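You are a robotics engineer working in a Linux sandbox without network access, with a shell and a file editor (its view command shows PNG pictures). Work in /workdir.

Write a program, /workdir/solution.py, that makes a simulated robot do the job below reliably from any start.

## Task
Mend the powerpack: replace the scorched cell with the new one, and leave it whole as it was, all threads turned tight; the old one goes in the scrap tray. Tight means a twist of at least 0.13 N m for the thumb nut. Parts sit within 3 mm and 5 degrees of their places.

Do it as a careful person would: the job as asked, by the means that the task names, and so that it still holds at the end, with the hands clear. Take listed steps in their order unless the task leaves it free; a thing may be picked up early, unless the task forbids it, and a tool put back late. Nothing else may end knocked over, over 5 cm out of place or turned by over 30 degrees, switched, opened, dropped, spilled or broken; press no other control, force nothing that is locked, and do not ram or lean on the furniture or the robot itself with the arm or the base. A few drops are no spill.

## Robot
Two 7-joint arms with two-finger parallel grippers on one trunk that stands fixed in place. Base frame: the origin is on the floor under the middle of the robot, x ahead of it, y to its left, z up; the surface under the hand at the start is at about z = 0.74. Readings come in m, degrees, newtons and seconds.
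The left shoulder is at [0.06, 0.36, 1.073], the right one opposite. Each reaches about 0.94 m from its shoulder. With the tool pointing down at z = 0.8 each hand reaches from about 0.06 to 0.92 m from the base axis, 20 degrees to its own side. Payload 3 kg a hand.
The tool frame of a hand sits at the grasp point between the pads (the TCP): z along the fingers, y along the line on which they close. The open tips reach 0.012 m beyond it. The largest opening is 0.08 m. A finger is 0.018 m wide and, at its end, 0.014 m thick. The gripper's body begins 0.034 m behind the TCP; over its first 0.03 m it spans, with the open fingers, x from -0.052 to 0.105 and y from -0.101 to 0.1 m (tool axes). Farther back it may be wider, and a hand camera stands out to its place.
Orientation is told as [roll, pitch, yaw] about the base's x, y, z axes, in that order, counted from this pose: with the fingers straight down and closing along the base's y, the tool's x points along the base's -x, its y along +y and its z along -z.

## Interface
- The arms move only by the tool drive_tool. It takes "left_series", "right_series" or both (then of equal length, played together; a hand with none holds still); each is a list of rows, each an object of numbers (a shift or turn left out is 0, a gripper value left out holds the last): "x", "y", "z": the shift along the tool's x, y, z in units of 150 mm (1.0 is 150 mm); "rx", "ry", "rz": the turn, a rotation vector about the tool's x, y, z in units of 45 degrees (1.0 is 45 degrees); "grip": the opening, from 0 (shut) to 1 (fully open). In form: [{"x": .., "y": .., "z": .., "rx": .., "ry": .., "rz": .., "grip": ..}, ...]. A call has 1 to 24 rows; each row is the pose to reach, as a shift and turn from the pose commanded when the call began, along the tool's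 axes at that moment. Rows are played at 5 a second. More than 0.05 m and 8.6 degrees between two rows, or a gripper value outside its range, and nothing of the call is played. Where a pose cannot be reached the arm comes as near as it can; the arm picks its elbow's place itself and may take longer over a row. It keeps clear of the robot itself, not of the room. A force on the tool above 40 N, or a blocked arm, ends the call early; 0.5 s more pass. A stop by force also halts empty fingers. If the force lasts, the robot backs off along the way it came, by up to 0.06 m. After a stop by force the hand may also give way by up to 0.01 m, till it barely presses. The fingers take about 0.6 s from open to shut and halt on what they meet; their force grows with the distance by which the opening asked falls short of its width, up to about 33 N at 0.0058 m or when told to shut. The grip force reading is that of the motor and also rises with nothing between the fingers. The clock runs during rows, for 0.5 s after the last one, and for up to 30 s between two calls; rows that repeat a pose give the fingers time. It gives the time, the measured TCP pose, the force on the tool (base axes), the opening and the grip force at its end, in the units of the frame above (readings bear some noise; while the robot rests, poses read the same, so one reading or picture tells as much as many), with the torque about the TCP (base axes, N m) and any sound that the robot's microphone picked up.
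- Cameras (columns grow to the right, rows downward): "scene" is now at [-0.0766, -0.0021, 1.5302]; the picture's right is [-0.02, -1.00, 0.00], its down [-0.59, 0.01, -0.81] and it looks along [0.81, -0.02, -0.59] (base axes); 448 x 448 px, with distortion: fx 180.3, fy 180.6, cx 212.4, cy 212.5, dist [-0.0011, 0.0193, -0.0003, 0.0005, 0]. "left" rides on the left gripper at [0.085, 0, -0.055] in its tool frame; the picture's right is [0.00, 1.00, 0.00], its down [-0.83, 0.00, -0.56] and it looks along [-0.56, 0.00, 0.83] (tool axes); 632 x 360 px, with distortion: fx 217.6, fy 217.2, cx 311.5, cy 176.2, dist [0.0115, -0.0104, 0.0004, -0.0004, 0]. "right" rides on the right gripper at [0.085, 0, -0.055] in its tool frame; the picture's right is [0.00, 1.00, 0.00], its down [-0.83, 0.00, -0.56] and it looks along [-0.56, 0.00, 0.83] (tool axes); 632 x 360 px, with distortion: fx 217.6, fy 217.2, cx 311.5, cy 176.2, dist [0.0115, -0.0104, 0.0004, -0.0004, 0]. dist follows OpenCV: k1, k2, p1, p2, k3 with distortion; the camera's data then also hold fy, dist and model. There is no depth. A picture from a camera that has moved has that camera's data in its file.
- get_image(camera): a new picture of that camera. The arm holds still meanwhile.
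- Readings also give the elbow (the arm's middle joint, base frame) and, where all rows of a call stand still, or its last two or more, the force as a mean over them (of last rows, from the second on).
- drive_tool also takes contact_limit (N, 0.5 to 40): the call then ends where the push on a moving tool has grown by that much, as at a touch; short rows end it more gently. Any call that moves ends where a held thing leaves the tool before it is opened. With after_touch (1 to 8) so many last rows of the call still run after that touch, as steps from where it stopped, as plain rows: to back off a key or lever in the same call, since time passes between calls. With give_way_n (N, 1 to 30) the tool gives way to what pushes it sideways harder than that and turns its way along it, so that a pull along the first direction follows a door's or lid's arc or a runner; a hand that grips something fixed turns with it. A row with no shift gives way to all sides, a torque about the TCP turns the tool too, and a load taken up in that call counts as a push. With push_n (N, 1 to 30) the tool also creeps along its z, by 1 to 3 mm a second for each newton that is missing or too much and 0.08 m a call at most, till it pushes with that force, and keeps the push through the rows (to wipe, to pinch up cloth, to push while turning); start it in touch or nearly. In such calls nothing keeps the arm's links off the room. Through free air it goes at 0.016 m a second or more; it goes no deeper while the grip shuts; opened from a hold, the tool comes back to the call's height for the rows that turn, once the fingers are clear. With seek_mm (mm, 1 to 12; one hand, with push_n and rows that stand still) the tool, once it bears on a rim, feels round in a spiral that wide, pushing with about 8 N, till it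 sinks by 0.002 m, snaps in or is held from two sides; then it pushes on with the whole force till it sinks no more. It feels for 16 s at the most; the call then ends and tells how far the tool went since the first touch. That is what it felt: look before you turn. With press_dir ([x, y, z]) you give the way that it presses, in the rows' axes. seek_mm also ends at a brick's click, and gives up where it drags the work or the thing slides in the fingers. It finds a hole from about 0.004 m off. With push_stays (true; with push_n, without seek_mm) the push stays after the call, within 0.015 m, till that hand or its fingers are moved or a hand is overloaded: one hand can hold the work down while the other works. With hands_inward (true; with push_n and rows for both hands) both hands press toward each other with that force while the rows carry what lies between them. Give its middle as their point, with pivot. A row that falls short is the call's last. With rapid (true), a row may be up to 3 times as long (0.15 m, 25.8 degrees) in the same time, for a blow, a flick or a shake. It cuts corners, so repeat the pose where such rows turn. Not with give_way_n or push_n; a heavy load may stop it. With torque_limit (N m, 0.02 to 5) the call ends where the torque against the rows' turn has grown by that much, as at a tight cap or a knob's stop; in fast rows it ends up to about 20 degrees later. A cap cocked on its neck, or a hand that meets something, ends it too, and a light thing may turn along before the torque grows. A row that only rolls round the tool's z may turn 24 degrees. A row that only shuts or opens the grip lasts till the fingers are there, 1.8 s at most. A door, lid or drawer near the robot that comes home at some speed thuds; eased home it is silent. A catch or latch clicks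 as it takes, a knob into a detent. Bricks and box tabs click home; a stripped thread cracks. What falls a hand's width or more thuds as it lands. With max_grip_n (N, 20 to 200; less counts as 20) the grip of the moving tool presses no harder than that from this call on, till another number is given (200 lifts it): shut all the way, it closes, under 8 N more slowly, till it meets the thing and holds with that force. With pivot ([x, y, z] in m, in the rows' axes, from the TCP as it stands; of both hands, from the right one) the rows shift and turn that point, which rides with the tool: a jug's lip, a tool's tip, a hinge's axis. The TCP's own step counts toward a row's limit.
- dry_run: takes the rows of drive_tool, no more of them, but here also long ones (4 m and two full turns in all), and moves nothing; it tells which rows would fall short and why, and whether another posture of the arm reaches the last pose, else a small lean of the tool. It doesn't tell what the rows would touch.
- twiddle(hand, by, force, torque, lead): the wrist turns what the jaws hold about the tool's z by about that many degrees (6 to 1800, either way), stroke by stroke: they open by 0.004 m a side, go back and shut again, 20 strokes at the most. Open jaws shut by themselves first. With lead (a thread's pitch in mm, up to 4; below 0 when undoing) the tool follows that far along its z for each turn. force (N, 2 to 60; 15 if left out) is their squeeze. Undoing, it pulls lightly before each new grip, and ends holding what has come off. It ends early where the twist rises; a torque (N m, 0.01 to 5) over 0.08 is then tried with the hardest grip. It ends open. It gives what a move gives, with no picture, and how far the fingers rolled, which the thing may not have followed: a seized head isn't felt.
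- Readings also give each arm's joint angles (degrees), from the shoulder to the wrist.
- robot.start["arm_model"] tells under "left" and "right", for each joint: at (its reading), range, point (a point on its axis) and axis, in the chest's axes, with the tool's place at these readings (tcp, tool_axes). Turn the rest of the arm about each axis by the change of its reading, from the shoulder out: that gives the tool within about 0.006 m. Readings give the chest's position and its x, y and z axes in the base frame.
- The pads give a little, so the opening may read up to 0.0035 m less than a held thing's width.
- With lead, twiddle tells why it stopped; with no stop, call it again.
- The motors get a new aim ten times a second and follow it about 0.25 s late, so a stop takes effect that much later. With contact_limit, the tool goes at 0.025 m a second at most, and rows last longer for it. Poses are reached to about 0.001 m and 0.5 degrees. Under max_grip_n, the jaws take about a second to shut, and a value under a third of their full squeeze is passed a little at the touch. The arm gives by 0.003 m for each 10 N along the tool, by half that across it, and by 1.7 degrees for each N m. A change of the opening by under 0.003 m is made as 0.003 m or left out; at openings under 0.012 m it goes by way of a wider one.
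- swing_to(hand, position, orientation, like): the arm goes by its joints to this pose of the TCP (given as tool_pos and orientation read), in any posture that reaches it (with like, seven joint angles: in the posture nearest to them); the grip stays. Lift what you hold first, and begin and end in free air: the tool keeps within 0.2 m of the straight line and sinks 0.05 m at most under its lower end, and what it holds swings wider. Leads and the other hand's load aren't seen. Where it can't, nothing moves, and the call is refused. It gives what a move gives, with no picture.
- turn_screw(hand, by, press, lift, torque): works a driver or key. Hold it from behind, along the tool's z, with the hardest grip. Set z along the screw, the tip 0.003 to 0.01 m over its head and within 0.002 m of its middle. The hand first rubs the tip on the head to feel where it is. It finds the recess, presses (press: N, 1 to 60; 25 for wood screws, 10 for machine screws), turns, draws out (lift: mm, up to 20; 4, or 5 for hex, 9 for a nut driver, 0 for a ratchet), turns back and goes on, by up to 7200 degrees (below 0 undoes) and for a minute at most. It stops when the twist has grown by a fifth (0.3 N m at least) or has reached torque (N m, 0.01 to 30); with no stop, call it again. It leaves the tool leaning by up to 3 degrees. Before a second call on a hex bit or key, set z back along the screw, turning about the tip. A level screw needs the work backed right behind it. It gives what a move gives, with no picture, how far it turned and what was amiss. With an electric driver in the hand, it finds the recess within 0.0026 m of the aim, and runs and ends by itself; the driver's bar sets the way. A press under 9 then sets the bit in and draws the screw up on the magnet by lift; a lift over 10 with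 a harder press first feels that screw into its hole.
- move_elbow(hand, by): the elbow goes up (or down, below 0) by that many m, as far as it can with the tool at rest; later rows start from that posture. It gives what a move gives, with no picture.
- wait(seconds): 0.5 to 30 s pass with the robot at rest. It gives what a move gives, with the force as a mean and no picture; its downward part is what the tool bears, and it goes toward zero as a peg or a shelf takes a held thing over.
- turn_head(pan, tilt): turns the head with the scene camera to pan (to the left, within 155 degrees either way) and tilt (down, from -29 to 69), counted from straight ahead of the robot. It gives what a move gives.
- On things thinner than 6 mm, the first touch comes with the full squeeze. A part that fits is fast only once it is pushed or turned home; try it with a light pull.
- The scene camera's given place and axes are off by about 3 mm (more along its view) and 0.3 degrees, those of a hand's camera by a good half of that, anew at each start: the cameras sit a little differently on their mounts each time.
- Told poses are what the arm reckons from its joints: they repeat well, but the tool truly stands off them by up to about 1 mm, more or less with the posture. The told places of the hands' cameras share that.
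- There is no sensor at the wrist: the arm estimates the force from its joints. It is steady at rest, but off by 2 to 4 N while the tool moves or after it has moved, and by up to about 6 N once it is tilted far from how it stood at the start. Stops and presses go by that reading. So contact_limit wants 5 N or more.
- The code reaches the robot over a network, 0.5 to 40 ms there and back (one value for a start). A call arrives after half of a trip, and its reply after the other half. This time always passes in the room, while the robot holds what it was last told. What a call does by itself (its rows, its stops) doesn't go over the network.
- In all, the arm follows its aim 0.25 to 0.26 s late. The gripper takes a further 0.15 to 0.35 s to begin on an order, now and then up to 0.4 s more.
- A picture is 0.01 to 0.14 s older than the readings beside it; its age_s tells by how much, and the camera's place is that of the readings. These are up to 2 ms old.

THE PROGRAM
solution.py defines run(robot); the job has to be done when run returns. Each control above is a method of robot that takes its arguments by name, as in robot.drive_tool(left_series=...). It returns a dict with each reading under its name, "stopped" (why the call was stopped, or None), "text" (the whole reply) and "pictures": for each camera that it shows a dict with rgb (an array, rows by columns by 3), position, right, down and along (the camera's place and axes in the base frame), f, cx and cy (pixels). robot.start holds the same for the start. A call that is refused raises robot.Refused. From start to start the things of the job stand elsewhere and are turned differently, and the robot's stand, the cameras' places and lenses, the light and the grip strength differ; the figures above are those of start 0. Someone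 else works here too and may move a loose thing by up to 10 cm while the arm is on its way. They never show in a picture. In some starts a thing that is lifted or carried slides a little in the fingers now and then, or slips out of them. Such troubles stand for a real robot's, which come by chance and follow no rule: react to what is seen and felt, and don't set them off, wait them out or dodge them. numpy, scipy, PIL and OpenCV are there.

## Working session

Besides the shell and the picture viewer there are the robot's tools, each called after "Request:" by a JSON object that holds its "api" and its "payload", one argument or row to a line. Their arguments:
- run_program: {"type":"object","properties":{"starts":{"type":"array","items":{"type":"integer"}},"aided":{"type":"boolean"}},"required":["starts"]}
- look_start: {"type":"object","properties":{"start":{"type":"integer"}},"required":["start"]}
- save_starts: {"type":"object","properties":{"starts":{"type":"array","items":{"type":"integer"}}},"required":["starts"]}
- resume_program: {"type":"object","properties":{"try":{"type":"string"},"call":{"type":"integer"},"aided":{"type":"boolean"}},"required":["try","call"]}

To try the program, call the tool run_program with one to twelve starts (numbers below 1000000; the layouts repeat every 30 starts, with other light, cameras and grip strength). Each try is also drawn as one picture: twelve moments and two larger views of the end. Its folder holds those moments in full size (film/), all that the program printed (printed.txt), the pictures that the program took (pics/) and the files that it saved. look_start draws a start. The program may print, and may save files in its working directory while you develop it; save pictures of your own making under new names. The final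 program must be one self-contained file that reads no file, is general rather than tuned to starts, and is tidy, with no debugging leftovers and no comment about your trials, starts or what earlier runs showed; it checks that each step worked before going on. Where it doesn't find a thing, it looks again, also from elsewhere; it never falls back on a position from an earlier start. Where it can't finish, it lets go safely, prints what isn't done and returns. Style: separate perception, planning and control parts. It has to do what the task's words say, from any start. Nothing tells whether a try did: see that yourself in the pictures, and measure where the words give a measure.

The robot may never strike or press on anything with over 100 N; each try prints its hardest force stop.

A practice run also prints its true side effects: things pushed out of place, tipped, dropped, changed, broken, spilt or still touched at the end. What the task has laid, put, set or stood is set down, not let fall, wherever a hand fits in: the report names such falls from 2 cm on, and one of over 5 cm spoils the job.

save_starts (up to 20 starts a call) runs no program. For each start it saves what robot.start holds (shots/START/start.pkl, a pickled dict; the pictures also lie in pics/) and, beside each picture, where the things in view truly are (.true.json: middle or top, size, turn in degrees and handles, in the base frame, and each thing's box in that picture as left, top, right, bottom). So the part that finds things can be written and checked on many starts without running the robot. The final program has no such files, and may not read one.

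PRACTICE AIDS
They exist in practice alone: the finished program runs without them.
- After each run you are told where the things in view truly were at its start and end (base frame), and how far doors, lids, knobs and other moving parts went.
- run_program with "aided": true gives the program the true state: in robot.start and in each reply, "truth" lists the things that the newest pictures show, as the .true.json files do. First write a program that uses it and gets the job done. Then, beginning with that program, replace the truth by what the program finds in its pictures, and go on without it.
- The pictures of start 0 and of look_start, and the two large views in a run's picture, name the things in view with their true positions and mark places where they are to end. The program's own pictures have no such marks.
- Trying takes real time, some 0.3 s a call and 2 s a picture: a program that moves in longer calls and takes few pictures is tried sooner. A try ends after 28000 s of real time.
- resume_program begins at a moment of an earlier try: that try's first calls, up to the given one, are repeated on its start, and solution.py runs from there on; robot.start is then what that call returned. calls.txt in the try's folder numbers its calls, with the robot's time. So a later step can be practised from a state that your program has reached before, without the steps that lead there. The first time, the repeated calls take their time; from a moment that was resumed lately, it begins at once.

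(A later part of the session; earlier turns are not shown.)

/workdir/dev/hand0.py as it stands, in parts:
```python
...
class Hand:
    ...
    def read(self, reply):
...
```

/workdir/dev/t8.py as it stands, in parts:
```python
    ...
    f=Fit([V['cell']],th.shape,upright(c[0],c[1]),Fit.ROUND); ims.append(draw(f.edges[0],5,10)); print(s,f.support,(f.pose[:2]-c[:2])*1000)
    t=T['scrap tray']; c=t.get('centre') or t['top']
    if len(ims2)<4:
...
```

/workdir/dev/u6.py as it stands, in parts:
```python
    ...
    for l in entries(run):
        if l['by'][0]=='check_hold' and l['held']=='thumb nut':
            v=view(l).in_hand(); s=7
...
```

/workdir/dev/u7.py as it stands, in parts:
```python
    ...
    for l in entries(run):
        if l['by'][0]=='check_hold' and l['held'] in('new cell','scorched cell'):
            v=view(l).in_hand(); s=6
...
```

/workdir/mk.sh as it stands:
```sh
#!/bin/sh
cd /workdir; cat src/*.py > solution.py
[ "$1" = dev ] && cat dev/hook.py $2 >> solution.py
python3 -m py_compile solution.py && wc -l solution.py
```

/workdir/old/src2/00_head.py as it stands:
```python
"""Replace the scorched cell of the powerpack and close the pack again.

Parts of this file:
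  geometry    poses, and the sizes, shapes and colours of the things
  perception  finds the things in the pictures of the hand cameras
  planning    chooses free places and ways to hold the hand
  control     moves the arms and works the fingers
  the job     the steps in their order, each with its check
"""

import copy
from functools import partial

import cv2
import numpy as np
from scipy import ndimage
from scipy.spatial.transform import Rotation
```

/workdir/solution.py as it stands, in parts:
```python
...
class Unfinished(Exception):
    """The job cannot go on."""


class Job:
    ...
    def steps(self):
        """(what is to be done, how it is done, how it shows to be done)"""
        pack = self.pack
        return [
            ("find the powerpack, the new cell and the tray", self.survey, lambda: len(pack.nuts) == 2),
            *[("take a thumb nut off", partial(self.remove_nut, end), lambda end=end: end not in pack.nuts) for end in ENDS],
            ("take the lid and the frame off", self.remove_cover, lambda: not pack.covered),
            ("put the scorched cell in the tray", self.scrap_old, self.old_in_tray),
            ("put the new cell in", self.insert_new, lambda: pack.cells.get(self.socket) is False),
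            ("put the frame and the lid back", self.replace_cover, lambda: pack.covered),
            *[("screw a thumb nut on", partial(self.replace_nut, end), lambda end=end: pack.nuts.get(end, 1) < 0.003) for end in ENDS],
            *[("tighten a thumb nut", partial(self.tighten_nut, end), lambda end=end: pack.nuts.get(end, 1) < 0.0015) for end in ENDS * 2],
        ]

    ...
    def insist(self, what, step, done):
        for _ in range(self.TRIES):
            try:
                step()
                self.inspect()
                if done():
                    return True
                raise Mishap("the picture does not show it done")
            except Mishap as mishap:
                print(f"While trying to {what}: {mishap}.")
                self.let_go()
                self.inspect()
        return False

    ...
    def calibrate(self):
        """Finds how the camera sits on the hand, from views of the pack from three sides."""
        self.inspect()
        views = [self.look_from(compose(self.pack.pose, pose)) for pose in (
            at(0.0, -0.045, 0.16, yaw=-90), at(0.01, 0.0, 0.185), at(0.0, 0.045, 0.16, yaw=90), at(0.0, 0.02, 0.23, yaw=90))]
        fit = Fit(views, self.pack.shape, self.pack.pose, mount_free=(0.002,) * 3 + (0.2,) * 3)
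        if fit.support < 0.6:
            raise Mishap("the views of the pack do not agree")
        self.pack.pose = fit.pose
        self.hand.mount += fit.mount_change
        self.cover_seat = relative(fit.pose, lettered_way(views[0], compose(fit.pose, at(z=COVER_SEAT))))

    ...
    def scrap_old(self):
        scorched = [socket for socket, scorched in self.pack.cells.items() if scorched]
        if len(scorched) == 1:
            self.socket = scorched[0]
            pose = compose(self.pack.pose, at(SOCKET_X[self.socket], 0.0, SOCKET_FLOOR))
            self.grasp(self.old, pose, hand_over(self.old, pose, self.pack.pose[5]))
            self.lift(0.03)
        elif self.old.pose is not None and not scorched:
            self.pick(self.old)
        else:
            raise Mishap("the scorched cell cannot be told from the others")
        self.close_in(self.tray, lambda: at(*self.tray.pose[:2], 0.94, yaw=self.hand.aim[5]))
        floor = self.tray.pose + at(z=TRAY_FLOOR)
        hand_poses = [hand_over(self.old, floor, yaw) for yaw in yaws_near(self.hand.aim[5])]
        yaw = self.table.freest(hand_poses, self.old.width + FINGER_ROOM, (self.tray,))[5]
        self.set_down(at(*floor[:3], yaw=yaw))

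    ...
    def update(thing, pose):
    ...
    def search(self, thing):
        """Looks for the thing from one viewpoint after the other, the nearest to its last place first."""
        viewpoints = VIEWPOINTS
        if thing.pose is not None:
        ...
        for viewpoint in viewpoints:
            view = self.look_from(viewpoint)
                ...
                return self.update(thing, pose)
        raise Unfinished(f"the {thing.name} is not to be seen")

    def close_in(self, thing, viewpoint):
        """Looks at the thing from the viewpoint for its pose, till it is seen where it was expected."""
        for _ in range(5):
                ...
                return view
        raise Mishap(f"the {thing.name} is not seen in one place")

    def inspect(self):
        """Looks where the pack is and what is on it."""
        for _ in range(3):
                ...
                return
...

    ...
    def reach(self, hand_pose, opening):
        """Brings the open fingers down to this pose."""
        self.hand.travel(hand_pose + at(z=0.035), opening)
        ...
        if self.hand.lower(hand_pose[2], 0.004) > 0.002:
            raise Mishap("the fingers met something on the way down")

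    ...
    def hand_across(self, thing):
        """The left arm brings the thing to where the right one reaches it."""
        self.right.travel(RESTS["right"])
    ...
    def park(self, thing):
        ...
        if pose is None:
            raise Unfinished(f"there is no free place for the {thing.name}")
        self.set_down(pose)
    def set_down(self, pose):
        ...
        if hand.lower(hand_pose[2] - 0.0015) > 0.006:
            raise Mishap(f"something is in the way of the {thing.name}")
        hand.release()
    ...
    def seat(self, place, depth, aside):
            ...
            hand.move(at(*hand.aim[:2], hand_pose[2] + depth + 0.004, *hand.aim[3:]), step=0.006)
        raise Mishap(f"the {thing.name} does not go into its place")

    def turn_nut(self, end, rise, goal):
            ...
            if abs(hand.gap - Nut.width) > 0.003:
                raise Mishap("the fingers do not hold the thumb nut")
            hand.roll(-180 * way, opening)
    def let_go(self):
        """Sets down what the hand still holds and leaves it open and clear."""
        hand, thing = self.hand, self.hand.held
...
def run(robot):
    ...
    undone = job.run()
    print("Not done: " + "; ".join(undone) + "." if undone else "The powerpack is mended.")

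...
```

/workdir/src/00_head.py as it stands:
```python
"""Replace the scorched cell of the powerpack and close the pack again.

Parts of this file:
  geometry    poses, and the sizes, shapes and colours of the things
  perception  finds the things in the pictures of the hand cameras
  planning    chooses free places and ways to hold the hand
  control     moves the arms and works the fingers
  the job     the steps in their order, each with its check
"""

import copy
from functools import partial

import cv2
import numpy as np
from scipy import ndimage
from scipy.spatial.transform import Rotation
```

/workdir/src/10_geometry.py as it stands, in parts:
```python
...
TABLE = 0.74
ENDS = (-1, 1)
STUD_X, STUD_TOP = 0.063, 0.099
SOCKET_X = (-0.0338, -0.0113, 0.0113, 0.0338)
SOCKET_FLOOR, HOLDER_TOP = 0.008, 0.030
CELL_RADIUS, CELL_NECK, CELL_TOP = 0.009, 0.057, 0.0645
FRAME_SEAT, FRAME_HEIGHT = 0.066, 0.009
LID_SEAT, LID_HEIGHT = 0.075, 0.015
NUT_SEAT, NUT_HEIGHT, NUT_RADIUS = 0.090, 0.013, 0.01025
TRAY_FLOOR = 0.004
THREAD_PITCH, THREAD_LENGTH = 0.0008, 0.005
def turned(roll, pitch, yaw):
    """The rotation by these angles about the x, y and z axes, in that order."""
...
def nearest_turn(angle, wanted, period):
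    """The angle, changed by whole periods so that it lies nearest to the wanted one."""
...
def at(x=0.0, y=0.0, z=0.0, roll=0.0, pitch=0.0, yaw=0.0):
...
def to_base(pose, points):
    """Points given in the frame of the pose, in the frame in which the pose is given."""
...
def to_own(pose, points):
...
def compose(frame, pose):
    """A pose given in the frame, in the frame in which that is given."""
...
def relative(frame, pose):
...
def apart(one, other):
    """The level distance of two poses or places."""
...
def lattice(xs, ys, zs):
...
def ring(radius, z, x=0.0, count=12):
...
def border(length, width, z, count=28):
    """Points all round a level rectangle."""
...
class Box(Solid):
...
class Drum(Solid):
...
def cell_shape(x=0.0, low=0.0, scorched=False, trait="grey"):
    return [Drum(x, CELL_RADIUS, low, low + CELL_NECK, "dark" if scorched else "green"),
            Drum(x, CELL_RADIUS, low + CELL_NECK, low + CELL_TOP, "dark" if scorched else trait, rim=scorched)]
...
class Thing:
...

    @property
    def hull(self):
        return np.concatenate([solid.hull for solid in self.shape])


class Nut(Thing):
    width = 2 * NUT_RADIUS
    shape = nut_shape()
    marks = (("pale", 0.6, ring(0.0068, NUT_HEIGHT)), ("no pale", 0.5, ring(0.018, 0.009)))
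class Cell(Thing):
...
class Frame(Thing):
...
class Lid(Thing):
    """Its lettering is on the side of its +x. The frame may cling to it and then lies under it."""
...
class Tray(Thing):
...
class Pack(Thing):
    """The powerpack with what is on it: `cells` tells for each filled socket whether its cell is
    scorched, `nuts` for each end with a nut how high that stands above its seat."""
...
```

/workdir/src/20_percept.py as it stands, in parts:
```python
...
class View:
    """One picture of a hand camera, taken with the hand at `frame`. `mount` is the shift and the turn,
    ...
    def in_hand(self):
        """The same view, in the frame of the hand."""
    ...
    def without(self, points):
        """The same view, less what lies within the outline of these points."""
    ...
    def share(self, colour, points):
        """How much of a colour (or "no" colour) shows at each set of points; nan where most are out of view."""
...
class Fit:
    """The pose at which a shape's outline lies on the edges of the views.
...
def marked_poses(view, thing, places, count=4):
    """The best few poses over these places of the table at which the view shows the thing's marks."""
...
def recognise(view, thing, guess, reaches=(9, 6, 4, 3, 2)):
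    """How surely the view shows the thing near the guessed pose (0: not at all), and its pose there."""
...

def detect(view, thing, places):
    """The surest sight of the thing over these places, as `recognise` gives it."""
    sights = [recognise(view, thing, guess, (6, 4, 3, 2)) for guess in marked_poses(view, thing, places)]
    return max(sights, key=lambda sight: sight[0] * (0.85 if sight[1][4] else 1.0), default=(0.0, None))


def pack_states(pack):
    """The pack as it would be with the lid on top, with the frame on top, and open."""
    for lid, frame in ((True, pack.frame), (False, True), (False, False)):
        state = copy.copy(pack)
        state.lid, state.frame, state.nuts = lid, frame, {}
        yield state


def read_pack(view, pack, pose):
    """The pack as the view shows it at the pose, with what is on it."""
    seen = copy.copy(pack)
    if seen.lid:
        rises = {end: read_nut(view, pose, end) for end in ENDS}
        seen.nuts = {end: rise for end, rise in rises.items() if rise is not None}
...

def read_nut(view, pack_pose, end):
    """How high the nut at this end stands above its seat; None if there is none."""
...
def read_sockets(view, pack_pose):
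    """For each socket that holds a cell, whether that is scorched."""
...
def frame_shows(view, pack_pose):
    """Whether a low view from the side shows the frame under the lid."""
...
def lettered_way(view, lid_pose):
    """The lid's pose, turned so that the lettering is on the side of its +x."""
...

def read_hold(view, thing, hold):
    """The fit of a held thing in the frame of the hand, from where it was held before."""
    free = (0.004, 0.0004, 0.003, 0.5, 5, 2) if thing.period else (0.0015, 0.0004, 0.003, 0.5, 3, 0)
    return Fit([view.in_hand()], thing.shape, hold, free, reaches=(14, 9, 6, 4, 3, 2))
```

View /workdir/v/a.png

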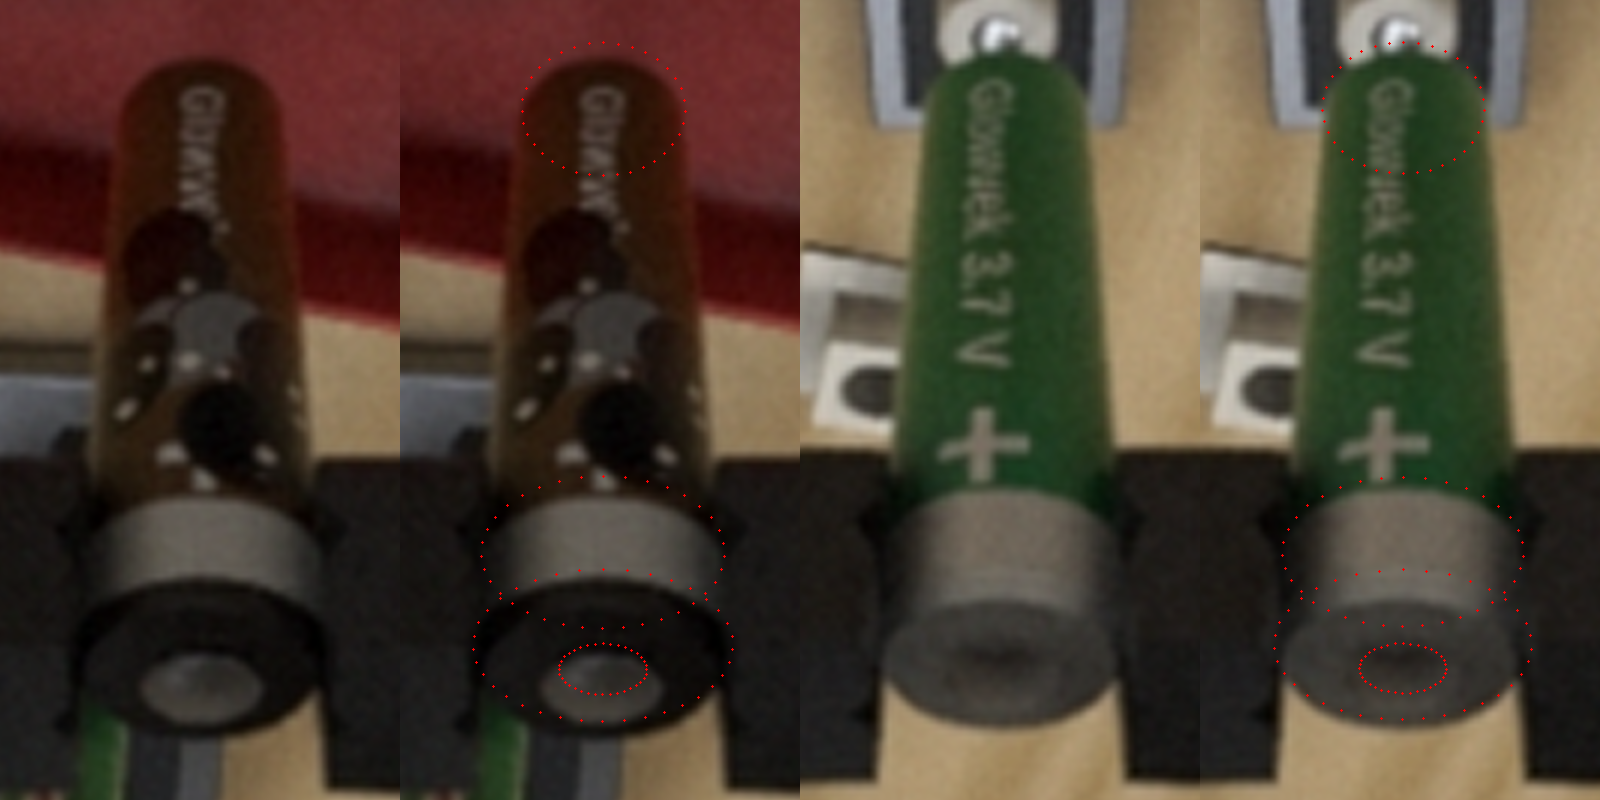

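```bash
cd /workdir && python3 - <<'EOF'
import re
p='src/10_geometry.py'; s=open(p).read()
s=s.replace("CELL_RADIUS, CELL_NECK, CELL_TOP = 0.009, 0.057, 0.0645","CELL_RADIUS, CELL_NECK, CELL_TOP = 0.0088, 0.058, 0.065")
s=s.replace("return [Drum(x, CELL_RADIUS, low, low + CELL_NECK,","return [Drum(x, CELL_RADIUS, low + 0.001, low + CELL_NECK,")
s=s.replace('''    @property
    def hull(self):
        return np.concatenate([solid.hull for solid in self.shape])
''','''    @property
    def hull(self):
        return np.concatenate([solid.hull for solid in self.shape])

    def states(self):
        """The thing in each state in which it may be met."""
        return [self]
''')
s=s.replace('''    @property
    def shape(self):
        solids = [Box(0.154''','''    def states(self):
        """With the lid on top, with the frame on top, and open."""
        states = [copy.copy(self) for _ in range(3)]
        for state, (lid, frame) in zip(states, ((True, self.frame), (False, True), (False, False))):
            state.lid, state.frame, state.nuts = lid, frame, {}
        return states

    @property
    def shape(self):
        solids = [Box(0.154''')
open(p,'w').write(s)
p='src/20_percept.py'; s=open(p).read()
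a=s.index('def detect(view'); b=s.index('def read_nut(')
s=s[:a]+'''def detect(view, thing, places):
    """The surest sight of the thing over these places, as `recognise` gives it."""
    sights = [recognise(view, state, guess, (6, 4, 3, 2)) for state in thing.states() for guess in marked_poses(view, state, places)]
    return max(sights, key=lambda sight: sight[0] * (0.85 if sight[1][4] else 1.0), default=(0.0, None))


def read_pack(view, pack):
    """The pack as the view shows it at its pose, with what is on it."""
    seen = max(pack.states(), key=lambda state: recognise(view, state, pack.pose, (3, 2))[0])
    if seen.lid:
        rises = {end: read_nut(view, pack.pose, end) for end in ENDS}
        seen.nuts = {end: rise for end, rise in rises.items() if rise is not None}
    elif not seen.frame:
        seen.cells = read_sockets(view, pack.pose)
    seen.pose = Fit([view], seen.shape, pack.pose, reaches=(3, 2)).pose
    return seen


'''+s[b:]
a=s.index('def read_hold(')
s=s[:a]+'''def read_hold(view, thing, hold):
    """The pose of a held thing in the frame of the hand: the former one, unless another fits clearly better."""
    free = (0.004, 0.0004, 0.003, 0.5, 5, 2) if thing.period else (0.002, 0.0004, 0.003, 0.5, 5, 0)
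    stayed = Fit([view.in_hand()], thing.shape, hold, 0.04 * np.array(free), reaches=(2,))
    slid = Fit([view.in_hand()], thing.shape, hold, free, reaches=(16, 11, 7, 4, 3, 2))
    return slid.pose if slid.support > max(stayed.support + 0.2, 0.45) else hold
'''
open(p,'w').write(s)
p='src/00_head.py'; s=open(p).read()
s=s.replace("import copy\n","import copy\nfrom collections import Counter\n")
open(p,'w').write(s)
EOF
cat > src/30_plan.py <<'EOF'
# ======================================================================== planning

SHOULDERS = {"right": (0.06, -0.36), "left": (0.06, 0.36)}
WRISTS = {"right": 90.0, "left": -90.0}
REACH, WRIST_RANGE = 0.77, 135.0
RESTS = {"right": at(0.35, -0.50, 1.10), "left": at(0.35, 0.58, 1.10)}
VIEWPOINTS = ([at(x, y, 1.06) for x, y in ((0.40, -0.10), (0.40, 0.20), (0.56, 0.20), (0.56, -0.10))]
              + [at(x, y, 1.06, yaw=180) for x, y in ((0.58, -0.10), (0.58, 0.15), (0.42, 0.20), (0.42, -0.10))]
              + [at(0.55, 0.20, 1.06, yaw=90), at(0.68, 0.0, 1.06, yaw=90), at(0.50, -0.30, 1.06)])
CLEAR_HEIGHT = TABLE + 0.125
FINGER_ROOM = 0.017


def reaches(side, place):
    return apart(place, SHOULDERS[side]) <= REACH


def turns_to(side, yaw):
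    """Whether the wrist can take this yaw."""
    return abs(nearest_turn(yaw - WRISTS[side], 0, 360)) <= WRIST_RANGE


def yaws_near(side, wanted):
    """Yaws that the wrist can take, the nearest to the wanted one first."""
    return sorted(WRISTS[side] + np.arange(-WRIST_RANGE, WRIST_RANGE + 1, 15.0), key=lambda yaw: abs(yaw - wanted))


def hand_points(opening):
    """Points on the lower side of the hand, in its own frame; those of its body with a margin."""
    parts = [lattice([-0.009, 0.009], [side * (opening / 2 + out) for side in ENDS for out in (0.0, thickness)], [z])
             for z, thickness in ((-0.012, 0.014), (0.008, 0.02), (0.028, 0.028))]
    parts.append(lattice([-0.03, -0.01, 0.01, 0.03], np.linspace(-0.101, 0.101, 21), [0.028]))
    parts.append(lattice(np.linspace(-0.105, 0.052, 17), [-0.02, 0.0, 0.02], [0.03, 0.07]))
    return np.concatenate(parts + [ring(0.05, 0.11), ring(0.065, 0.2)])


def hand_over(thing, pose, yaw):
    """The hand's pose at which it holds the upright thing."""
    return at(pose[0], pose[1], pose[2] + thing.hold_at, yaw=yaw)


class Table:
    """A map of the table: where it was seen bare, and how high it is built up elsewhere."""

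    STEP = 0.004
    XS, YS = np.arange(0.16, 0.96, STEP), np.arange(-0.6, 0.7, STEP)
    POINTS = lattice(XS, YS, [TABLE])
    MARGIN = 0.028

    def __init__(self, things):
        self.things = things
        self.bare = np.zeros((len(self.XS), len(self.YS)), bool)

    def note(self, view):
        self.bare |= (view.share("table", self.POINTS[:, None]) > 0.7).reshape(self.bare.shape)

    def still_free(self, view, thing, pose):
        """Whether the view shows the table bare where the thing is to lie; what is not, is noted."""
        room = ndimage.distance_transform_edt(~self._footprint(to_base(pose, thing.hull))) * self.STEP < 0.012
        taken = room & (view.share("wood", self.POINTS[:, None]) < 0.3).reshape(self.bare.shape)
        if taken.sum() < 6:
            return True
        self.bare &= ~taken
        return False

    def _cells(self, points):
        cells = np.rint((points[:, :2] - self.POINTS[0, :2]) / self.STEP)
        return np.clip(cells, 0, np.array(self.bare.shape) - 1).astype(np.int32)

    def _footprint(self, points):
        return cv2.fillConvexPoly(np.zeros(self.bare.shape, np.uint8), cv2.convexHull(self._cells(points)[:, ::-1].copy()), 1) > 0

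    def _known(self, without=()):
        heights = np.zeros(self.bare.shape)
        for thing in (thing for thing in self.things if thing.pose is not None and thing not in without):
            for hull in (to_base(thing.pose, solid.hull) for solid in thing.shape):
                heights = np.maximum(heights, self._footprint(hull) * max(hull[:, 2].max() - TABLE, thing.headroom))
        return ndimage.maximum_filter(heights, 3)

    def heights(self, without=()):
        """How high things stand. What is neither bare nor known counts as the higher the broader it is."""
        strange = ~self.bare & ~ndimage.binary_dilation(self._known() > 0, iterations=2)
        strange[:np.argmax(self.bare.sum(axis=1) > 50)] = False
        guessed = np.minimum(0.015 + 1.4 * self.STEP * ndimage.distance_transform_edt(strange), 0.28) * strange
        return np.maximum(self._known(without), guessed)

    def overlap(self, heights, hand_pose, opening):
        """How deep the hand would reach into what stands on the table."""
        points = to_base(hand_pose, hand_points(opening))
        return max(0.0, float((heights[tuple(self._cells(points).T)] + TABLE - points[:, 2]).max()))

    def freest(self, hand_poses, opening, without=()):
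        """The first of these poses among those that leave the hand the most room."""
        heights = self.heights(without)
        return min(hand_poses, key=lambda pose: round(self.overlap(heights, pose, opening), 3))

    def places(self, view, thing, near=None, radius=0.16):
        """The places at which to look for the thing: not where the view shows another one."""
        points = self.POINTS if near is None else self.POINTS[apart(self.POINTS, near) < radius]
        for other in self.things:
            if type(other) is type(thing) and other is not thing and other.pose is not None or (
                    isinstance(other, Pack) and isinstance(thing, (Cell, Nut)) and other.pose is not None):
                view = view.without(to_base(other.pose, other.hull))
        return points[~np.isnan(view.share("wood", points[:, None] + (0, 0, 0.015))), :2]

    def parking(self, thing, near, hand_yaws, sides):
        """A free place that these arms reach, with the hand's yaw for setting the thing down there."""
        heights = self.heights((thing,))
        room = self.STEP * ndimage.distance_transform_edt(self.bare & (heights == 0))
        points = self.POINTS[(room.ravel() > self.MARGIN + thing.width / 2) & (self.POINTS[:, 0] > 0.33)][::3]
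        points = points[np.all([reaches(side, points) for side in sides], axis=0)]
        outline = border(*np.ptp(thing.hull[:, :2], axis=0), 0.0) if thing.period else thing.hull
        for point in points[np.argsort(apart(points, near))]:
            for pose in (at(*point, yaw=yaw) for yaw in hand_yaws):
                if (room[tuple(self._cells(to_base(pose, outline)).T)].min() > self.MARGIN
                        and self.overlap(heights, hand_over(thing, point, pose[5]), thing.width + 2 * FINGER_ROOM) == 0):
                    return pose
        return None


EOF
cat > src/40_control.py <<'EOF'
# ========================================================================= control


class Mishap(Exception):
    """A step went wrong in a way that another try may mend."""


class Hand:
    """One arm. `pose` is where it reads to be and `aim` where it is reckoned to be commanded.
    `held` is the thing in its fingers and `hold` that thing's pose in the frame of the hand."""

    TO_TOOL = np.array([-1.0, 1.0, -1.0])
    FULL_OPENING, ROWS, SHIFT_UNIT, TURN_UNIT = 0.08, 22, 0.15, 45.0
    TOUCH = 6.0

    def __init__(self, robot, side):
        self.robot, self.side = robot, side
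        self.mount, self.held, self.hold = np.zeros(6), None, None
        self._read(robot.start)
        self.aim = self.pose.copy()

    def _read(self, reply):
        self.pose = at(*reply[self.side + "_tool_pos"], *reply[self.side + "_orientation"])
        self.gap = reply[self.side + "_finger_gap"]
        way = self.pose[:2] - SHOULDERS[self.side]
        wound = np.degrees(np.arctan2(way[1], way[0])) - np.sign(WRISTS[self.side]) * reply[self.side + "_joint angles"][6]
        self.pose[5] = nearest_turn(self.pose[5], wound, 360)

    def _call(self, control, end=None, **arguments):
        """Runs a control of the robot that should lead to the pose `end`; gives the reason if it stopped."""
        try:
            reply = control(**arguments)
        except self.robot.Refused as refusal:
            raise Mishap(f"the robot refused a move ({refusal})") from refusal
        self._read(reply)
        self.aim = self.pose.copy() if reply["stopped"] or end is None else end.copy()
        return reply["stopped"]

    def _drive(self, poses, opening=None, **options):
        grip = {} if opening is None else {"grip": float(min(opening / self.FULL_OPENING, 1.0))}
        rows = {self.side + "_series": [dict(self._row(pose), **grip) for pose in poses]}
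        return self._call(self.robot.drive_tool, poses[-1], **rows, **options)

    def _row(self, pose):
        shift = to_own(self.aim, pose[:3]) * self.TO_TOOL / self.SHIFT_UNIT
        turn = Rotation.from_matrix(turned(*self.aim[3:]).T @ turned(*pose[3:])).as_rotvec(degrees=True)
        return dict(zip(("x", "y", "z", "rx", "ry", "rz"), map(float, (*shift, *(turn * self.TO_TOOL / self.TURN_UNIT)))))

    def _line(self, end, step, opening=None, **options):
        way = end - self.aim
        count = int(np.ceil(max(np.linalg.norm(way[:3]) / step, np.linalg.norm(way[3:]) / 7.5, 1e-6)))
        poses = [self.aim + way * k / count for k in range(1, count + 1)] + [end]
        for first in range(0, len(poses), self.ROWS):
            stopped = self._drive(poses[first:first + self.ROWS], opening, **options)
            if stopped:
                self.check_fingers()
                return stopped
        return None

    def move(self, pose, opening=None, step=None):
        """Goes straight through free air."""
        stopped = self._line(pose, step or (0.025 if self.held else 0.04), opening)
        if stopped or np.linalg.norm(self.pose[:3] - pose[:3]) > 0.006:
            self.aim = self.pose.copy()
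            raise Mishap(f"the {self.side} hand did not get to its place ({stopped or 'out of reach'})")
        self.aim += 0.3 * (self.pose - self.aim)

    def move_level(self, height, step=None):
        """Goes straight up or down to this height."""
        self.move(at(*self.aim[:2], height, *self.aim[3:]), step=step)

    def lowest(self, pose):
        """How far the hand and what it holds reach below the TCP."""
        points = hand_points(self.gap)
        if self.held:
            points = np.concatenate([points, to_base(self.hold, self.held.hull)])
        return pose[2] - to_base(pose, points)[:, 2].min()

    def rise(self, height=0.0):
        height = max(height, CLEAR_HEIGHT + self.lowest(self.aim))
        if self.aim[2] < height - 0.002:
            self.move_level(height)

    def travel(self, pose, opening=None):
        """Goes up, across and down; a short way it goes straight."""
        pose = at(*pose[:5], nearest_turn(pose[5], WRISTS[self.side], 360))
        if apart(pose, self.aim) > 0.012 or np.abs(pose[3:] - self.aim[3:]).max() > 8:
            height = max(pose[2], CLEAR_HEIGHT + self.lowest(pose))
            self.rise(height)
            self.move(at(*pose[:2], max(height, self.aim[2]), *pose[3:]), opening)
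            if pose[2] > self.aim[2] - 0.001:
                return
        self.move(pose, opening)

    def settle(self, pose):
        """Goes to the pose and makes up for what the arm falls short by."""
        for _ in range(3):
            self.travel(pose)
            if np.linalg.norm(self.pose[:3] - pose[:3]) < 0.0004:
                break
            self.aim[:3] = self.pose[:3]

    def lower(self, height, step=0.002):
        """Goes straight down to the height or till it touches; gives the height of a touch, else None."""
        for _ in range(4):
            before = self.pose[2]
            if not self._line(at(*self.aim[:2], height, *self.aim[3:]), step, contact_limit=self.TOUCH):
                return None
            if before - self.pose[2] < 0.0015 or self.pose[2] < height + 0.005:
                break
        return self.pose[2]

    def set_opening(self, opening):
        self._drive([self.aim], opening)

    def holds(self):
        return abs(self.gap - self.held.width) < 0.0045

    def check_fingers(self):
        """Gives up the held thing as lost if the fingers have shut past it."""
        if self.held and not self.holds():
            thing = self.held
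            thing.pose, thing.lost = at(*self.pose[:2], TABLE, yaw=self.pose[5] + self.hold[5]), True
            self.release()
            raise Mishap(f"the {thing.name} has left the fingers")

    def take(self, thing, pose):
        """Shuts the fingers on the thing, which is at this pose."""
        self.set_opening(0.0)
        self.held, self.hold = thing, relative(self.pose, pose)
        if not self.holds():
            self.release()
            raise Mishap(f"the fingers did not get the {thing.name}")
        self.hold[[1, 3]] = 0.0
        self.hold[5] = nearest_turn(0.0, self.hold[5], 180) if thing.period else 0.0
        thing.pose = None

    def release(self):
        self.set_opening(self.held.width + FINGER_ROOM)
        self.held = self.hold = None

    def placing(self, pose):
        """The hand's pose that puts the held thing at this pose."""
        return compose(pose, relative(self.hold, at()))

    def twiddle(self, angle, torque):
        """Turns the nut between the fingers by the angle at most (below 0: undoes it); gives why it stopped."""
        lead = float(np.sign(angle)) * THREAD_PITCH * 1000
        return self._call(self.robot.twiddle, hand=self.side, by=angle, force=30, torque=torque, lead=lead) or ""

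    def look(self):
        picture = self.robot.get_image(camera=self.side)["pictures"][self.side]
        return View(picture, self.pose, self.mount, self.gap)


EOF
cat > src/50_job.py <<'EOF'
# ========================================================================= the job


class Unfinished(Exception):
    """The job cannot go on."""


class Job:
    TRIES = 6
    SURE = 0.4
    SNUG, TIGHTENING, PROOF = 0.12, 0.19, 0.16
    FEELING = np.concatenate([np.zeros((1, 3)), ring(0.0015, 0.0, count=6), ring(0.003, 0.0, count=8)])

    def __init__(self, robot):
        self.right, self.left = Hand(robot, "right"), Hand(robot, "left")
        self.hand = self.right
        self.pack, self.tray = Pack("powerpack"), Tray("scrap tray")
        self.lid, self.frame = Lid("lid"), Frame("frame")
        self.new, self.old = Cell("new cell"), Cell("scorched cell", scorched=True)
        self.nuts = {end: Nut("thumb nut") for end in ENDS}
        self.table = Table([self.pack, self.tray, self.lid, self.frame, self.new, self.old, *self.nuts.values()])
        self.lid_seat, self.frame_seat = at(z=LID_SEAT), at(z=FRAME_SEAT)
        self.surveyed = self.scrapped = self.swapped = self.checked = False
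        self.snug, self.tight = set(), set()

    # ---- the steps in their order

    def to_do(self):
        """The steps that are left, as (what is to be done, how it is done), from what was last seen."""
        pack, nut = self.pack, dict(zip(ENDS, ("the first thumb nut", "the second thumb nut")))
        opening = not self.swapped or (pack.lid and not pack.frame)
        cocked = [end for end in self.snug if pack.nuts[end] > 0.003]
        steps = [
            *[(f"take {nut[end]} off", partial(self.remove_nut, end), end in (pack.nuts if opening else cocked)) for end in ENDS],
            ("take the lid off", self.remove_lid, opening and pack.lid),
            ("take the frame off", self.remove_frame, opening and pack.frame),
            ("put the scorched cell in the tray", self.scrap_old, not self.scrapped),
            ("put the new cell in", self.insert_new, not self.swapped),
            ("put the frame back", self.replace_frame, opening or not pack.frame),
            ("put the lid back", self.replace_lid, opening or not pack.lid),
            *[(f"screw {nut[end]} on", partial(self.replace_nut, end), end not in self.snug) for end in ENDS],
            *[(f"tighten {nut[end]}", partial(self.tighten_nut, end), end not in self.tight) for end in ENDS[::-1]],
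            ("see that the scorched cell is still in the tray", self.check_tray, not self.checked),
        ]
        return [(what, step) for what, step, needed in steps if needed]

    def work(self):
        """Looks, does the next step, and so on till none is left."""
        tries = Counter()
        while True:
            what = "see how the work stands"
            try:
                self.let_go()
                self.take_stock()
                if not self.to_do():
                    return
                what, step = self.to_do()[0]
                if tries[what] < self.TRIES:
                    step()
            except Mishap as mishap:
                print(f"While trying to {what}: {mishap}.")
            tries[what] += 1
            if tries[what] > self.TRIES:
                raise Unfinished(f"too many tries to {what}")

    def leave(self):
        """Sets down what is still held and takes the hands clear of the work."""
        for _ in range(3):
            try:
                self.let_go()
                self.right.travel(RESTS["right"])
                return
            except (Mishap, Unfinished) as trouble:
                print(f"While clearing the hands: {trouble}.")

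    def remove_nut(self, end):
        hand = self.hand
        self.snug.discard(end)
        self.tight.discard(end)
        self.reach_nut(end)
        if "come off" not in self.turn_nut(-1080, self.TIGHTENING + 0.02):
            raise Mishap("the nut does not come off")
        hand.take(self.nuts[end], hand.pose - at(z=Nut.hold_at))
        self.lift(0.012)
        self.park()

    def remove_lid(self):
        self.take_off(self.lid, self.lid_seat)
        self.park()

    def remove_frame(self):
        self.take_off(self.frame, self.frame_seat)
        self.park()

    def scrap_old(self):
        scorched = [socket for socket, scorched in self.pack.cells.items() if scorched]
        if len(scorched) == 1 and self.old.pose is None:
            self.take_off(self.old, at(SOCKET_X[scorched[0]], 0.0, SOCKET_FLOOR))
        elif self.old.pose is not None and not scorched:
            if self.old_in_tray():
                self.scrapped = True
                return
            self.pick(self.old)
        else:
            raise Mishap("the scorched cell cannot be told from the others")
        self.close_in(self.tray, lambda: at(*self.tray.pose[:2], 0.95, yaw=self.hand.aim[5]))
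        floor = self.tray.pose + at(z=TRAY_FLOOR)
        hand_poses = [hand_over(self.old, floor, yaw) for yaw in yaws_near(self.hand.side, self.hand.aim[5])]
        self.set_down(at(*floor[:3], yaw=self.table.freest(hand_poses, self.old.width + FINGER_ROOM, (self.tray,))[5]))
        self.scrapped = self.old_in_tray()

    def old_in_tray(self):
        self.close_in(self.old, lambda: at(*self.old.pose[:2], 0.91, yaw=self.hand.aim[5]))
        self.close_in(self.tray, lambda: at(*self.tray.pose[:2], 0.91, yaw=self.hand.aim[5]))
        middle = to_own(self.tray.pose, to_base(self.old.pose, [0.0, 0.0, CELL_TOP / 2]))
        return abs(middle[0]) < 0.045 and abs(middle[1]) < 0.033

    def check_tray(self):
        self.scrapped = self.checked = self.old_in_tray()

    def insert_new(self):
        empty = [x for socket, x in enumerate(SOCKET_X) if socket not in self.pack.cells]
        if len(empty) != 1:
            raise Mishap("the empty socket cannot be told from the others")
        self.pick(self.new)
        self.seat(at(empty[0], 0.0, SOCKET_FLOOR), HOLDER_TOP + 0.006, 0.008)

    def replace_frame(self):
        if self.frame.pose is not None:
            self.pick(self.frame, self.frame_seat)
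            self.seat(self.frame_seat, STUD_TOP, 0.003)
            return
        self.pick(self.lid, self.lid_seat)
        under = self.picked_at - at(z=FRAME_HEIGHT)
        sureness, pose = recognise(self.look_beside(under), self.frame, under)
        if sureness >= self.SURE:
            self.frame.pose = pose
        else:
            self.seat_lid()

    def replace_lid(self):
        self.pick(self.lid, self.lid_seat)
        self.seat_lid()

    def seat_lid(self):
        self.seat(self.lid_seat, STUD_TOP + (0.0 if self.pack.frame else FRAME_HEIGHT), 0.003)
        self.pack.frame = frame_shows(self.look_from(compose(self.pack.pose, at(0.0, 0.12, 0.14, yaw=-90))), self.pack.pose)

    def replace_nut(self, end):
        if end in self.pack.nuts:
            self.reach_nut(end)
        else:
            self.pick(self.nuts[end])
            self.seat(at(end * STUD_X, 0.0, NUT_SEAT + THREAD_LENGTH), STUD_TOP, 0.002)
        if "torque" not in self.turn_nut(1440, self.SNUG):
            raise Mishap("the nut does not come down on the lid")
        self.snug.add(end)

    def tighten_nut(self, end):
        self.reach_nut(end)
        self.hand.twiddle(65, self.TIGHTENING)
        if "torque" not in self.hand.twiddle(10, self.PROOF):
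            raise Mishap("the nut still turns")
        self.tight.add(end)

    # ---- looking

    def take_stock(self):
        """Looks what is on the pack, and finds what has left it and is not known to be elsewhere."""
        if not self.surveyed:
            self.survey()
        self.inspect()
        pack = self.pack
        self.snug &= set(pack.nuts)
        self.tight &= self.snug
        if not pack.lid and not pack.frame:
            self.swapped = len(pack.cells) == len(SOCKET_X) and not any(pack.cells.values())
        under_lid = self.lid.pose is not None and self.lid.pose[2] > TABLE + FRAME_HEIGHT / 2
        on_pack = {self.tray: False, self.new: self.swapped, self.lid: pack.lid, self.frame: pack.frame or pack.lid or under_lid,
                   self.old: any(pack.cells.values()) or (not self.swapped and (pack.lid or pack.frame)),
                   **{self.nuts[end]: end in pack.nuts for end in ENDS}}
        for thing, there in on_pack.items():
            if there:
                thing.pose, thing.lost = None, False
            elif thing.pose is None or thing.lost:
                self.search(thing)

    def survey(self):
        self.left.travel(RESTS["left"])
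        views = [self.look_from(viewpoint) for viewpoint in VIEWPOINTS[:4]]
        for thing in (self.pack, self.tray, self.new):
            sureness, pose = max((detect(view, thing, self.table.places(view, thing)) for view in views), key=lambda sight: sight[0])
            thing.pose = pose if sureness >= self.SURE else None
        if self.pack.pose is None:
            self.search(self.pack)
        self.pack.pose[5] = nearest_turn(self.pack.pose[5], 90, 180)
        self.inspect()
        self.calibrate()
        self.surveyed = True

    def calibrate(self):
        """Finds how the camera sits on the hand, from views of the pack from three sides."""
        views = [self.look_from(compose(self.pack.pose, pose)) for pose in (
            at(0.0, 0.02, 0.23, yaw=90), at(0.0, 0.045, 0.16, yaw=90), at(0.01, 0.0, 0.185), at(0.0, -0.045, 0.16, yaw=-90))]
        fit = Fit(views, self.pack.shape, self.pack.pose, mount_free=(0.002,) * 3 + (0.2,) * 3)
        if fit.support < 0.6:
            raise Mishap("the views of the pack do not agree")
        self.pack.pose = fit.pose
        self.hand.mount += fit.mount_change
        if self.pack.lid:
            self.lid_seat = relative(fit.pose, lettered_way(views[-1], compose(fit.pose, at(z=LID_SEAT))))

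    def inspect(self):
        """Looks where the pack is and what is on it."""
        view = self.close_in(self.pack, lambda: compose(self.pack.pose, at(0.0, -0.01, 0.18, yaw=-90)))
        vars(self.pack).update(vars(read_pack(view, self.pack)))

    def look(self):
        hand, view = self.hand, self.hand.look()
        if hand.held:
            view = view.without(to_base(hand.pose, to_base(hand.hold, hand.held.hull)))
        self.table.note(view)
        return view

    def look_from(self, pose):
        self.hand.travel(pose, None if self.hand.held else Hand.FULL_OPENING)
        return self.look()

    def look_beside(self, pose):
        """Looks down past the held thing at this place."""
        yaw = nearest_turn(pose[5], self.hand.aim[5], 180)
        sides = [compose(at(*pose[:2], TABLE, yaw=yaw), at(0.0, 0.09 * side, 0.15 + self.hand.lowest(at()))) for side in ENDS]
        return self.look_from(min(sides, key=lambda side: apart(side, SHOULDERS[self.hand.side])))

    def sight(self, thing, view, near=None):
        """Takes the thing's pose from the view; tells whether that shows it."""
        sureness, pose = detect(view, thing, self.table.places(view, thing, near))
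        if sureness < self.SURE:
            return False
        if thing.period and thing.pose is not None:
            pose[5] = nearest_turn(pose[5], thing.pose[5], thing.period)
        thing.pose, thing.lost = pose, False
        return True

    def search(self, thing):
        """Looks for the thing from one viewpoint after the other, the nearest to its last place first."""
        last = self.pack.pose if thing.pose is None else thing.pose
        for viewpoint in VIEWPOINTS if last is None else sorted(VIEWPOINTS, key=lambda pose: apart(to_base(pose, [0.03, 0.0, 0.0]), last)):
            if self.sight(thing, self.look_from(viewpoint)):
                return
        raise Unfinished(f"the {thing.name} is not to be seen")

    def close_in(self, thing, viewpoint):
        """Looks at the thing from the viewpoint for its pose, till it is seen where it was expected."""
        for _ in range(4):
            expected, view = thing.pose, self.look_from(viewpoint())
            if self.sight(thing, view, expected):
                if apart(thing.pose, expected) < 0.012 and thing.pose[4] == expected[4]:
                    return view
            elif self.hand is self.right:
                self.search(thing)
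            else:
                break
        thing.lost = True
        raise Mishap(f"the {thing.name} is not seen in one place")

    def check_hold(self):
        """Looks how the held thing sits in the fingers."""
        hand = self.hand
        hand.check_fingers()
        hand.hold = read_hold(hand.look(), hand.held, hand.hold)

    # ---- handling

    def reach(self, hand_pose, opening):
        """Brings the open fingers down to this pose."""
        self.hand.travel(hand_pose + at(z=0.035), opening)
        self.hand.settle(hand_pose + at(z=0.02))
        if (self.hand.lower(hand_pose[2], 0.004) or 0.0) > hand_pose[2] + 0.002:
            raise Mishap("the fingers met something on the way down")

    def lift(self, height):
        self.hand.move_level(self.hand.aim[2] + height, 0.006)

    def take_off(self, thing, seat):
        """Lifts the thing from its seat on the pack."""
        pose = compose(self.pack.pose, seat)
        self.reach(hand_over(thing, pose, self.pack.pose[5]), thing.width + FINGER_ROOM)
        self.hand.take(thing, pose)
        self.lift(0.04)

    def grip_on(self, thing, seat=None):
        """The hand's pose for picking the thing up from the table, if it can be as it will sit on the pack."""
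        side = self.hand.side
        if thing.period:
            yaws = [yaw for yaw in thing.pose[5] - seat[5] + np.array([0, 180]) if turns_to(side, yaw)][:1]
        else:
            yaws = yaws_near(side, WRISTS[side])
        return self.table.freest([hand_over(thing, thing.pose, yaw) for yaw in yaws], thing.width + 2 * FINGER_ROOM, (thing,))

    def pick(self, thing, seat=None):
        """Picks the thing up from the table with the right hand."""
        if not reaches("right", thing.pose):
            self.hand_across(thing, seat)
        self.pick_up(thing, seat)
        if thing.period and abs(nearest_turn(self.hand.hold[5] - seat[5], 0, 360)) > 90:
            self.park(turn=True)
            self.pick_up(thing, seat)

    def pick_up(self, thing, seat):
        view = self.close_in(thing, lambda: self.grip_on(thing, seat) + at(z=0.09 if thing.period else 0.06))
        if thing is self.lid:
            thing.pose = lettered_way(view, thing.pose)
        if thing.pose[4]:
            raise Unfinished(f"the {thing.name} has fallen over")
        self.picked_at = thing.pose
        self.reach(self.grip_on(thing, seat) if thing.period else hand_over(thing, thing.pose, self.hand.aim[5]), thing.width + FINGER_ROOM)
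        self.hand.take(thing, thing.pose)
        self.lift(0.012)

    def hand_across(self, thing, seat):
        """The left arm brings the thing to where the right one reaches it."""
        self.right.travel(RESTS["right"])
        self.hand = self.left
        self.pick_up(thing, seat)
        self.let_go()

    def park(self, turn=False):
        """Sets the held thing down on a free place near the pack; with `turn`, a quarter turn further."""
        hand, thing = self.hand, self.hand.held
        if thing.period:
            yaws = [yaw for yaw in hand.aim[5] + np.array([0, -90, 90][turn:]) if turns_to(hand.side, yaw)]
        else:
            yaws = [yaw for yaw in (90, 45, 0, -45, 135, -90) if turns_to(hand.side, yaw)]
        for _ in range(4):
            place = self.table.parking(thing, self.pack.pose - at(x=0.12), yaws, {"right", hand.side})
            if place is None:
                break
            if self.table.still_free(self.look_beside(place), thing, place):
                return self.set_down(place + at(yaw=hand.hold[5]))
        raise Unfinished(f"there is no free place for the {thing.name}")

    def set_down(self, pose):
        hand, thing = self.hand, self.hand.held
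        hand.travel(hand.placing(pose) + at(z=0.04))
        self.check_hold()
        hand_pose = hand.placing(pose)
        hand.travel(hand_pose + at(z=0.02))
        over = (hand.lower(hand_pose[2] - 0.004) or hand_pose[2]) - hand_pose[2]
        on_frame = thing is self.lid and abs(over - FRAME_HEIGHT) < 0.003
        if over > 0.006 and not on_frame:
            raise Mishap(f"something is in the way of the {thing.name}")
        hand.release()
        thing.pose = pose + at(z=FRAME_HEIGHT * on_frame)
        self.lift(0.03)

    def seat(self, place, entry, tolerance):
        """Puts the held thing into its place on the pack; it begins to go in at the height `entry`."""
        hand, thing, pack = self.hand, self.hand.held, self.pack
        sureness, pose = recognise(self.look_beside(pack.pose), pack, pack.pose, (4, 3, 2))
        if sureness < self.SURE or apart(pose, pack.pose) > 0.003:
            raise Mishap("the pack is no longer where it was")
        hand.travel(hand.placing(compose(pack.pose, place)) + at(z=CLEAR_HEIGHT - TABLE - place[2]))
        for offset in self.FEELING:
            self.check_hold()
            hand_pose = hand.placing(compose(pack.pose, place + at(*offset)))
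            hand.settle(hand_pose + at(z=entry + 0.004 - place[2]))
            touch = hand.lower(hand_pose[2] - 0.004)
            if touch is not None and touch < hand_pose[2] + tolerance:
                hand.release()
                return
            hand.move_level(hand_pose[2] + entry + 0.004 - place[2], 0.006)
        raise Mishap(f"the {thing.name} does not go into its place")

    def reach_nut(self, end):
        rise = self.pack.nuts[end] if self.pack.nuts[end] > 0.002 else 0.0
        seat = compose(self.pack.pose, at(end * STUD_X, 0.0, NUT_SEAT + min(rise, THREAD_LENGTH)))
        self.reach(hand_over(Nut, seat, 90), Nut.width + 0.01)

    def turn_nut(self, angle, torque):
        """Turns the nut between the fingers on and on till that stops; gives the reason.
        Between the rounds the nut is drawn back to where it was, since turning drags the pack."""
        hand, anchor = self.hand, self.hand.aim[:2].copy()
        for _ in range(4):
            stopped = hand.twiddle(angle, torque)
            if stopped or hand.pose[2] < TABLE + NUT_SEAT + Nut.hold_at - 0.001:
                return stopped
            hand.set_opening(0.0)
            if abs(hand.gap - Nut.width) > 0.003:
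                raise Mishap("the fingers do not hold the thumb nut")
            hand.move(at(*anchor, hand.aim[2], yaw=hand.aim[5]), step=0.002)
        return ""

    def let_go(self):
        """Sets down what the hand still holds and leaves it open and clear."""
        hand = self.hand
        hand.check_fingers()
        if hand.held:
            self.park()
        elif hand.gap < 0.028:
            hand.set_opening(0.032)
        hand.rise()
        if hand is self.left:
            hand.travel(RESTS["left"])
            self.hand = self.right


def run(robot):
    job = Job(robot)
    try:
        job.work()
    except Unfinished as reason:
        print(f"Stopped: {reason}.")
    job.leave()
    undone = [what for what, _ in job.to_do()]
    print("Not done: " + "; ".join(undone) + "." if undone else "The powerpack is mended.")
EOF
cat > dev/hook.py <<'EOF'


# ---- development hooks
import json as _json, sys as _sys, time as _time, builtins as _bi
_LOG=[]; _T=[0.0]; _OUT=open('trace.txt','w')
def say(*a):
    _bi.print('%6.1f'%_T[0],*a,file=_OUT,flush=True)
def print(*a): say('PRINT',*a); _bi.print(*a)
np.set_printoptions(suppress=True,linewidth=200,precision=2)
def _f(p): return 'None' if p is None else '[%.1f %.1f %.1f | %.1f %.1f %.1f]'%(p[0]*1e3,p[1]*1e3,p[2]*1e3,*p[3:])
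class _Spy:
    def __init__(s,r): s.r=r; s.start=r.start; s.Refused=r.Refused; s.n=0; s.truth=None
    def __getattr__(s,name):
        def call(**k):
            s.n+=1
            rep=getattr(s.r,name)(**k)
            if 't' in rep: _T[0]=rep['t']
            st=rep.get('stopped')
            if st and 'as much as was asked' not in st and name!='twiddle': say('  #%d STOP'%s.n,name,st[:150],rep.get('right_tool_pos'),rep.get('right_force'),rep.get('right_finger_gap'))
            if name=='twiddle': say('  #%d twiddle'%s.n,k['by'],k.get('torque'),'->',rep.get('fingers rolled'),rep['right_tool_pos'],rep['right_orientation'],st)
            extra=[l for l in rep.get('text','').split('\n') if any(w in l for w in ('sound','heard','thud','click','crack','short'))]
            if extra: say('  #%d'%s.n,extra)
            if name=='get_image':
                t=rep.get('truth'); s.truth=(t['things'] if isinstance(t,dict) else t) or []
            return rep
        return call
_look=Hand.look
def _look2(self):
    v=_look(self); r=self.robot
    _LOG.append(dict(n=r.n,side=self.side,pose=self.pose.tolist(),mount=self.mount.tolist(),gap=self.gap,truth=r.truth,t=_T[0],held=self.held and self.held.name,hold=None if self.hold is None else self.hold.tolist(),by=[x for x in (_sys._getframe(k).f_code.co_name for k in range(1,8)) if x!='g']))
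    _json.dump(_LOG,open('log.json','w')); _look2.spy=r
    return v
Hand.look=_look2
_NAMES={'powerpack':'powerpack base','lid':'contact lid','frame':'cell frame'}
def _true(name,pose):
    c=[x for x in (_look2.spy.truth or []) if x['name']==_NAMES.get(name,name) and 'centre' in x]
    if not c or pose is None: return ''
    x=min(c,key=lambda x:np.hypot(x['centre'][0]-pose[0],x['centre'][1]-pose[1])); return 'true %s yaw %s tilt %s'%(x['centre'],x['yaw'],x.get('tilt'))
def _wrap(cls,name,after=None):
    f=getattr(cls,name)
    def g(self,*a,**k):
        if after is None: say('#%d'%self.hand.robot.n,name,*[getattr(x,'name',None) or (_f(x) if isinstance(x,np.ndarray) else x if not callable(x) else '') for x in a])
        r=f(self,*a,**k)
        if after: after(self,r,*a)
        return r
    setattr(cls,name,g)
for _n in ('remove_nut','remove_lid','remove_frame','scrap_old','insert_new','replace_frame','replace_lid','replace_nut','tighten_nut','check_tray','search','pick_up','set_down','seat','hand_across','stand_up','tip_over'):
    if hasattr(Job,_n): _wrap(Job,_n)
_wrap(Job,'inspect',lambda s,r:say('  #%d pack'%s.hand.robot.n,_f(s.pack.pose),'lid' if s.pack.lid else 'frame' if s.pack.frame else ''.join('x' if s.pack.cells.get(k) else 'o' if k in s.pack.cells else '-' for k in range(4)),{k:round(float(v)*1e3,1) for k,v in s.pack.nuts.items()},_true('powerpack',s.pack.pose)))
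_wrap(Job,'sight',lambda s,r,t,*a:(t is not s.pack or not r) and say('  #%d sight'%s.hand.robot.n,t.name,r,_f(t.pose),_true(t.name,t.pose)))
_wrap(Job,'calibrate',lambda s,r:say('  mount',_f(s.hand.mount),'seat',_f(s.lid_seat)))
_wrap(Job,'seat_lid',lambda s,r:say('  frame shows',s.pack.frame))
_wrap(Table,'still_free',lambda s,r,v,t,p:r or say('  not free',_f(p)))
_wrap(Hand,'lower',lambda s,r,h,*a:r and say('  #%d touch %.1f over %.1f'%(s.robot.n,(r-h)*1e3,h*1e3),_f(s.pose)))
_wrap(Hand,'take',lambda s,r,*a:say('  #%d take'%s.robot.n,s.gap,_f(s.hold)))
_rh=read_hold
def read_hold(view,thing,hold):
    h=_rh(view,thing,hold); w=compose(view.frame,h); c=to_base(w,[0,0,{'lid':0.0075,'frame':0.0045,'thumb nut':0.0065}.get(thing.name,0.033)])
    say('  #%d hold'%_look2.spy.n,'same' if h is hold else 'SLID',_f(h),'centre',(c*1e3).round(1),_true(thing.name,w)); return h
_run=run
def run(robot):
    try: _run(_Spy(robot))
    finally: say('end')
EOF
./mk.sh dev
```

```text
1365 solution.py
```

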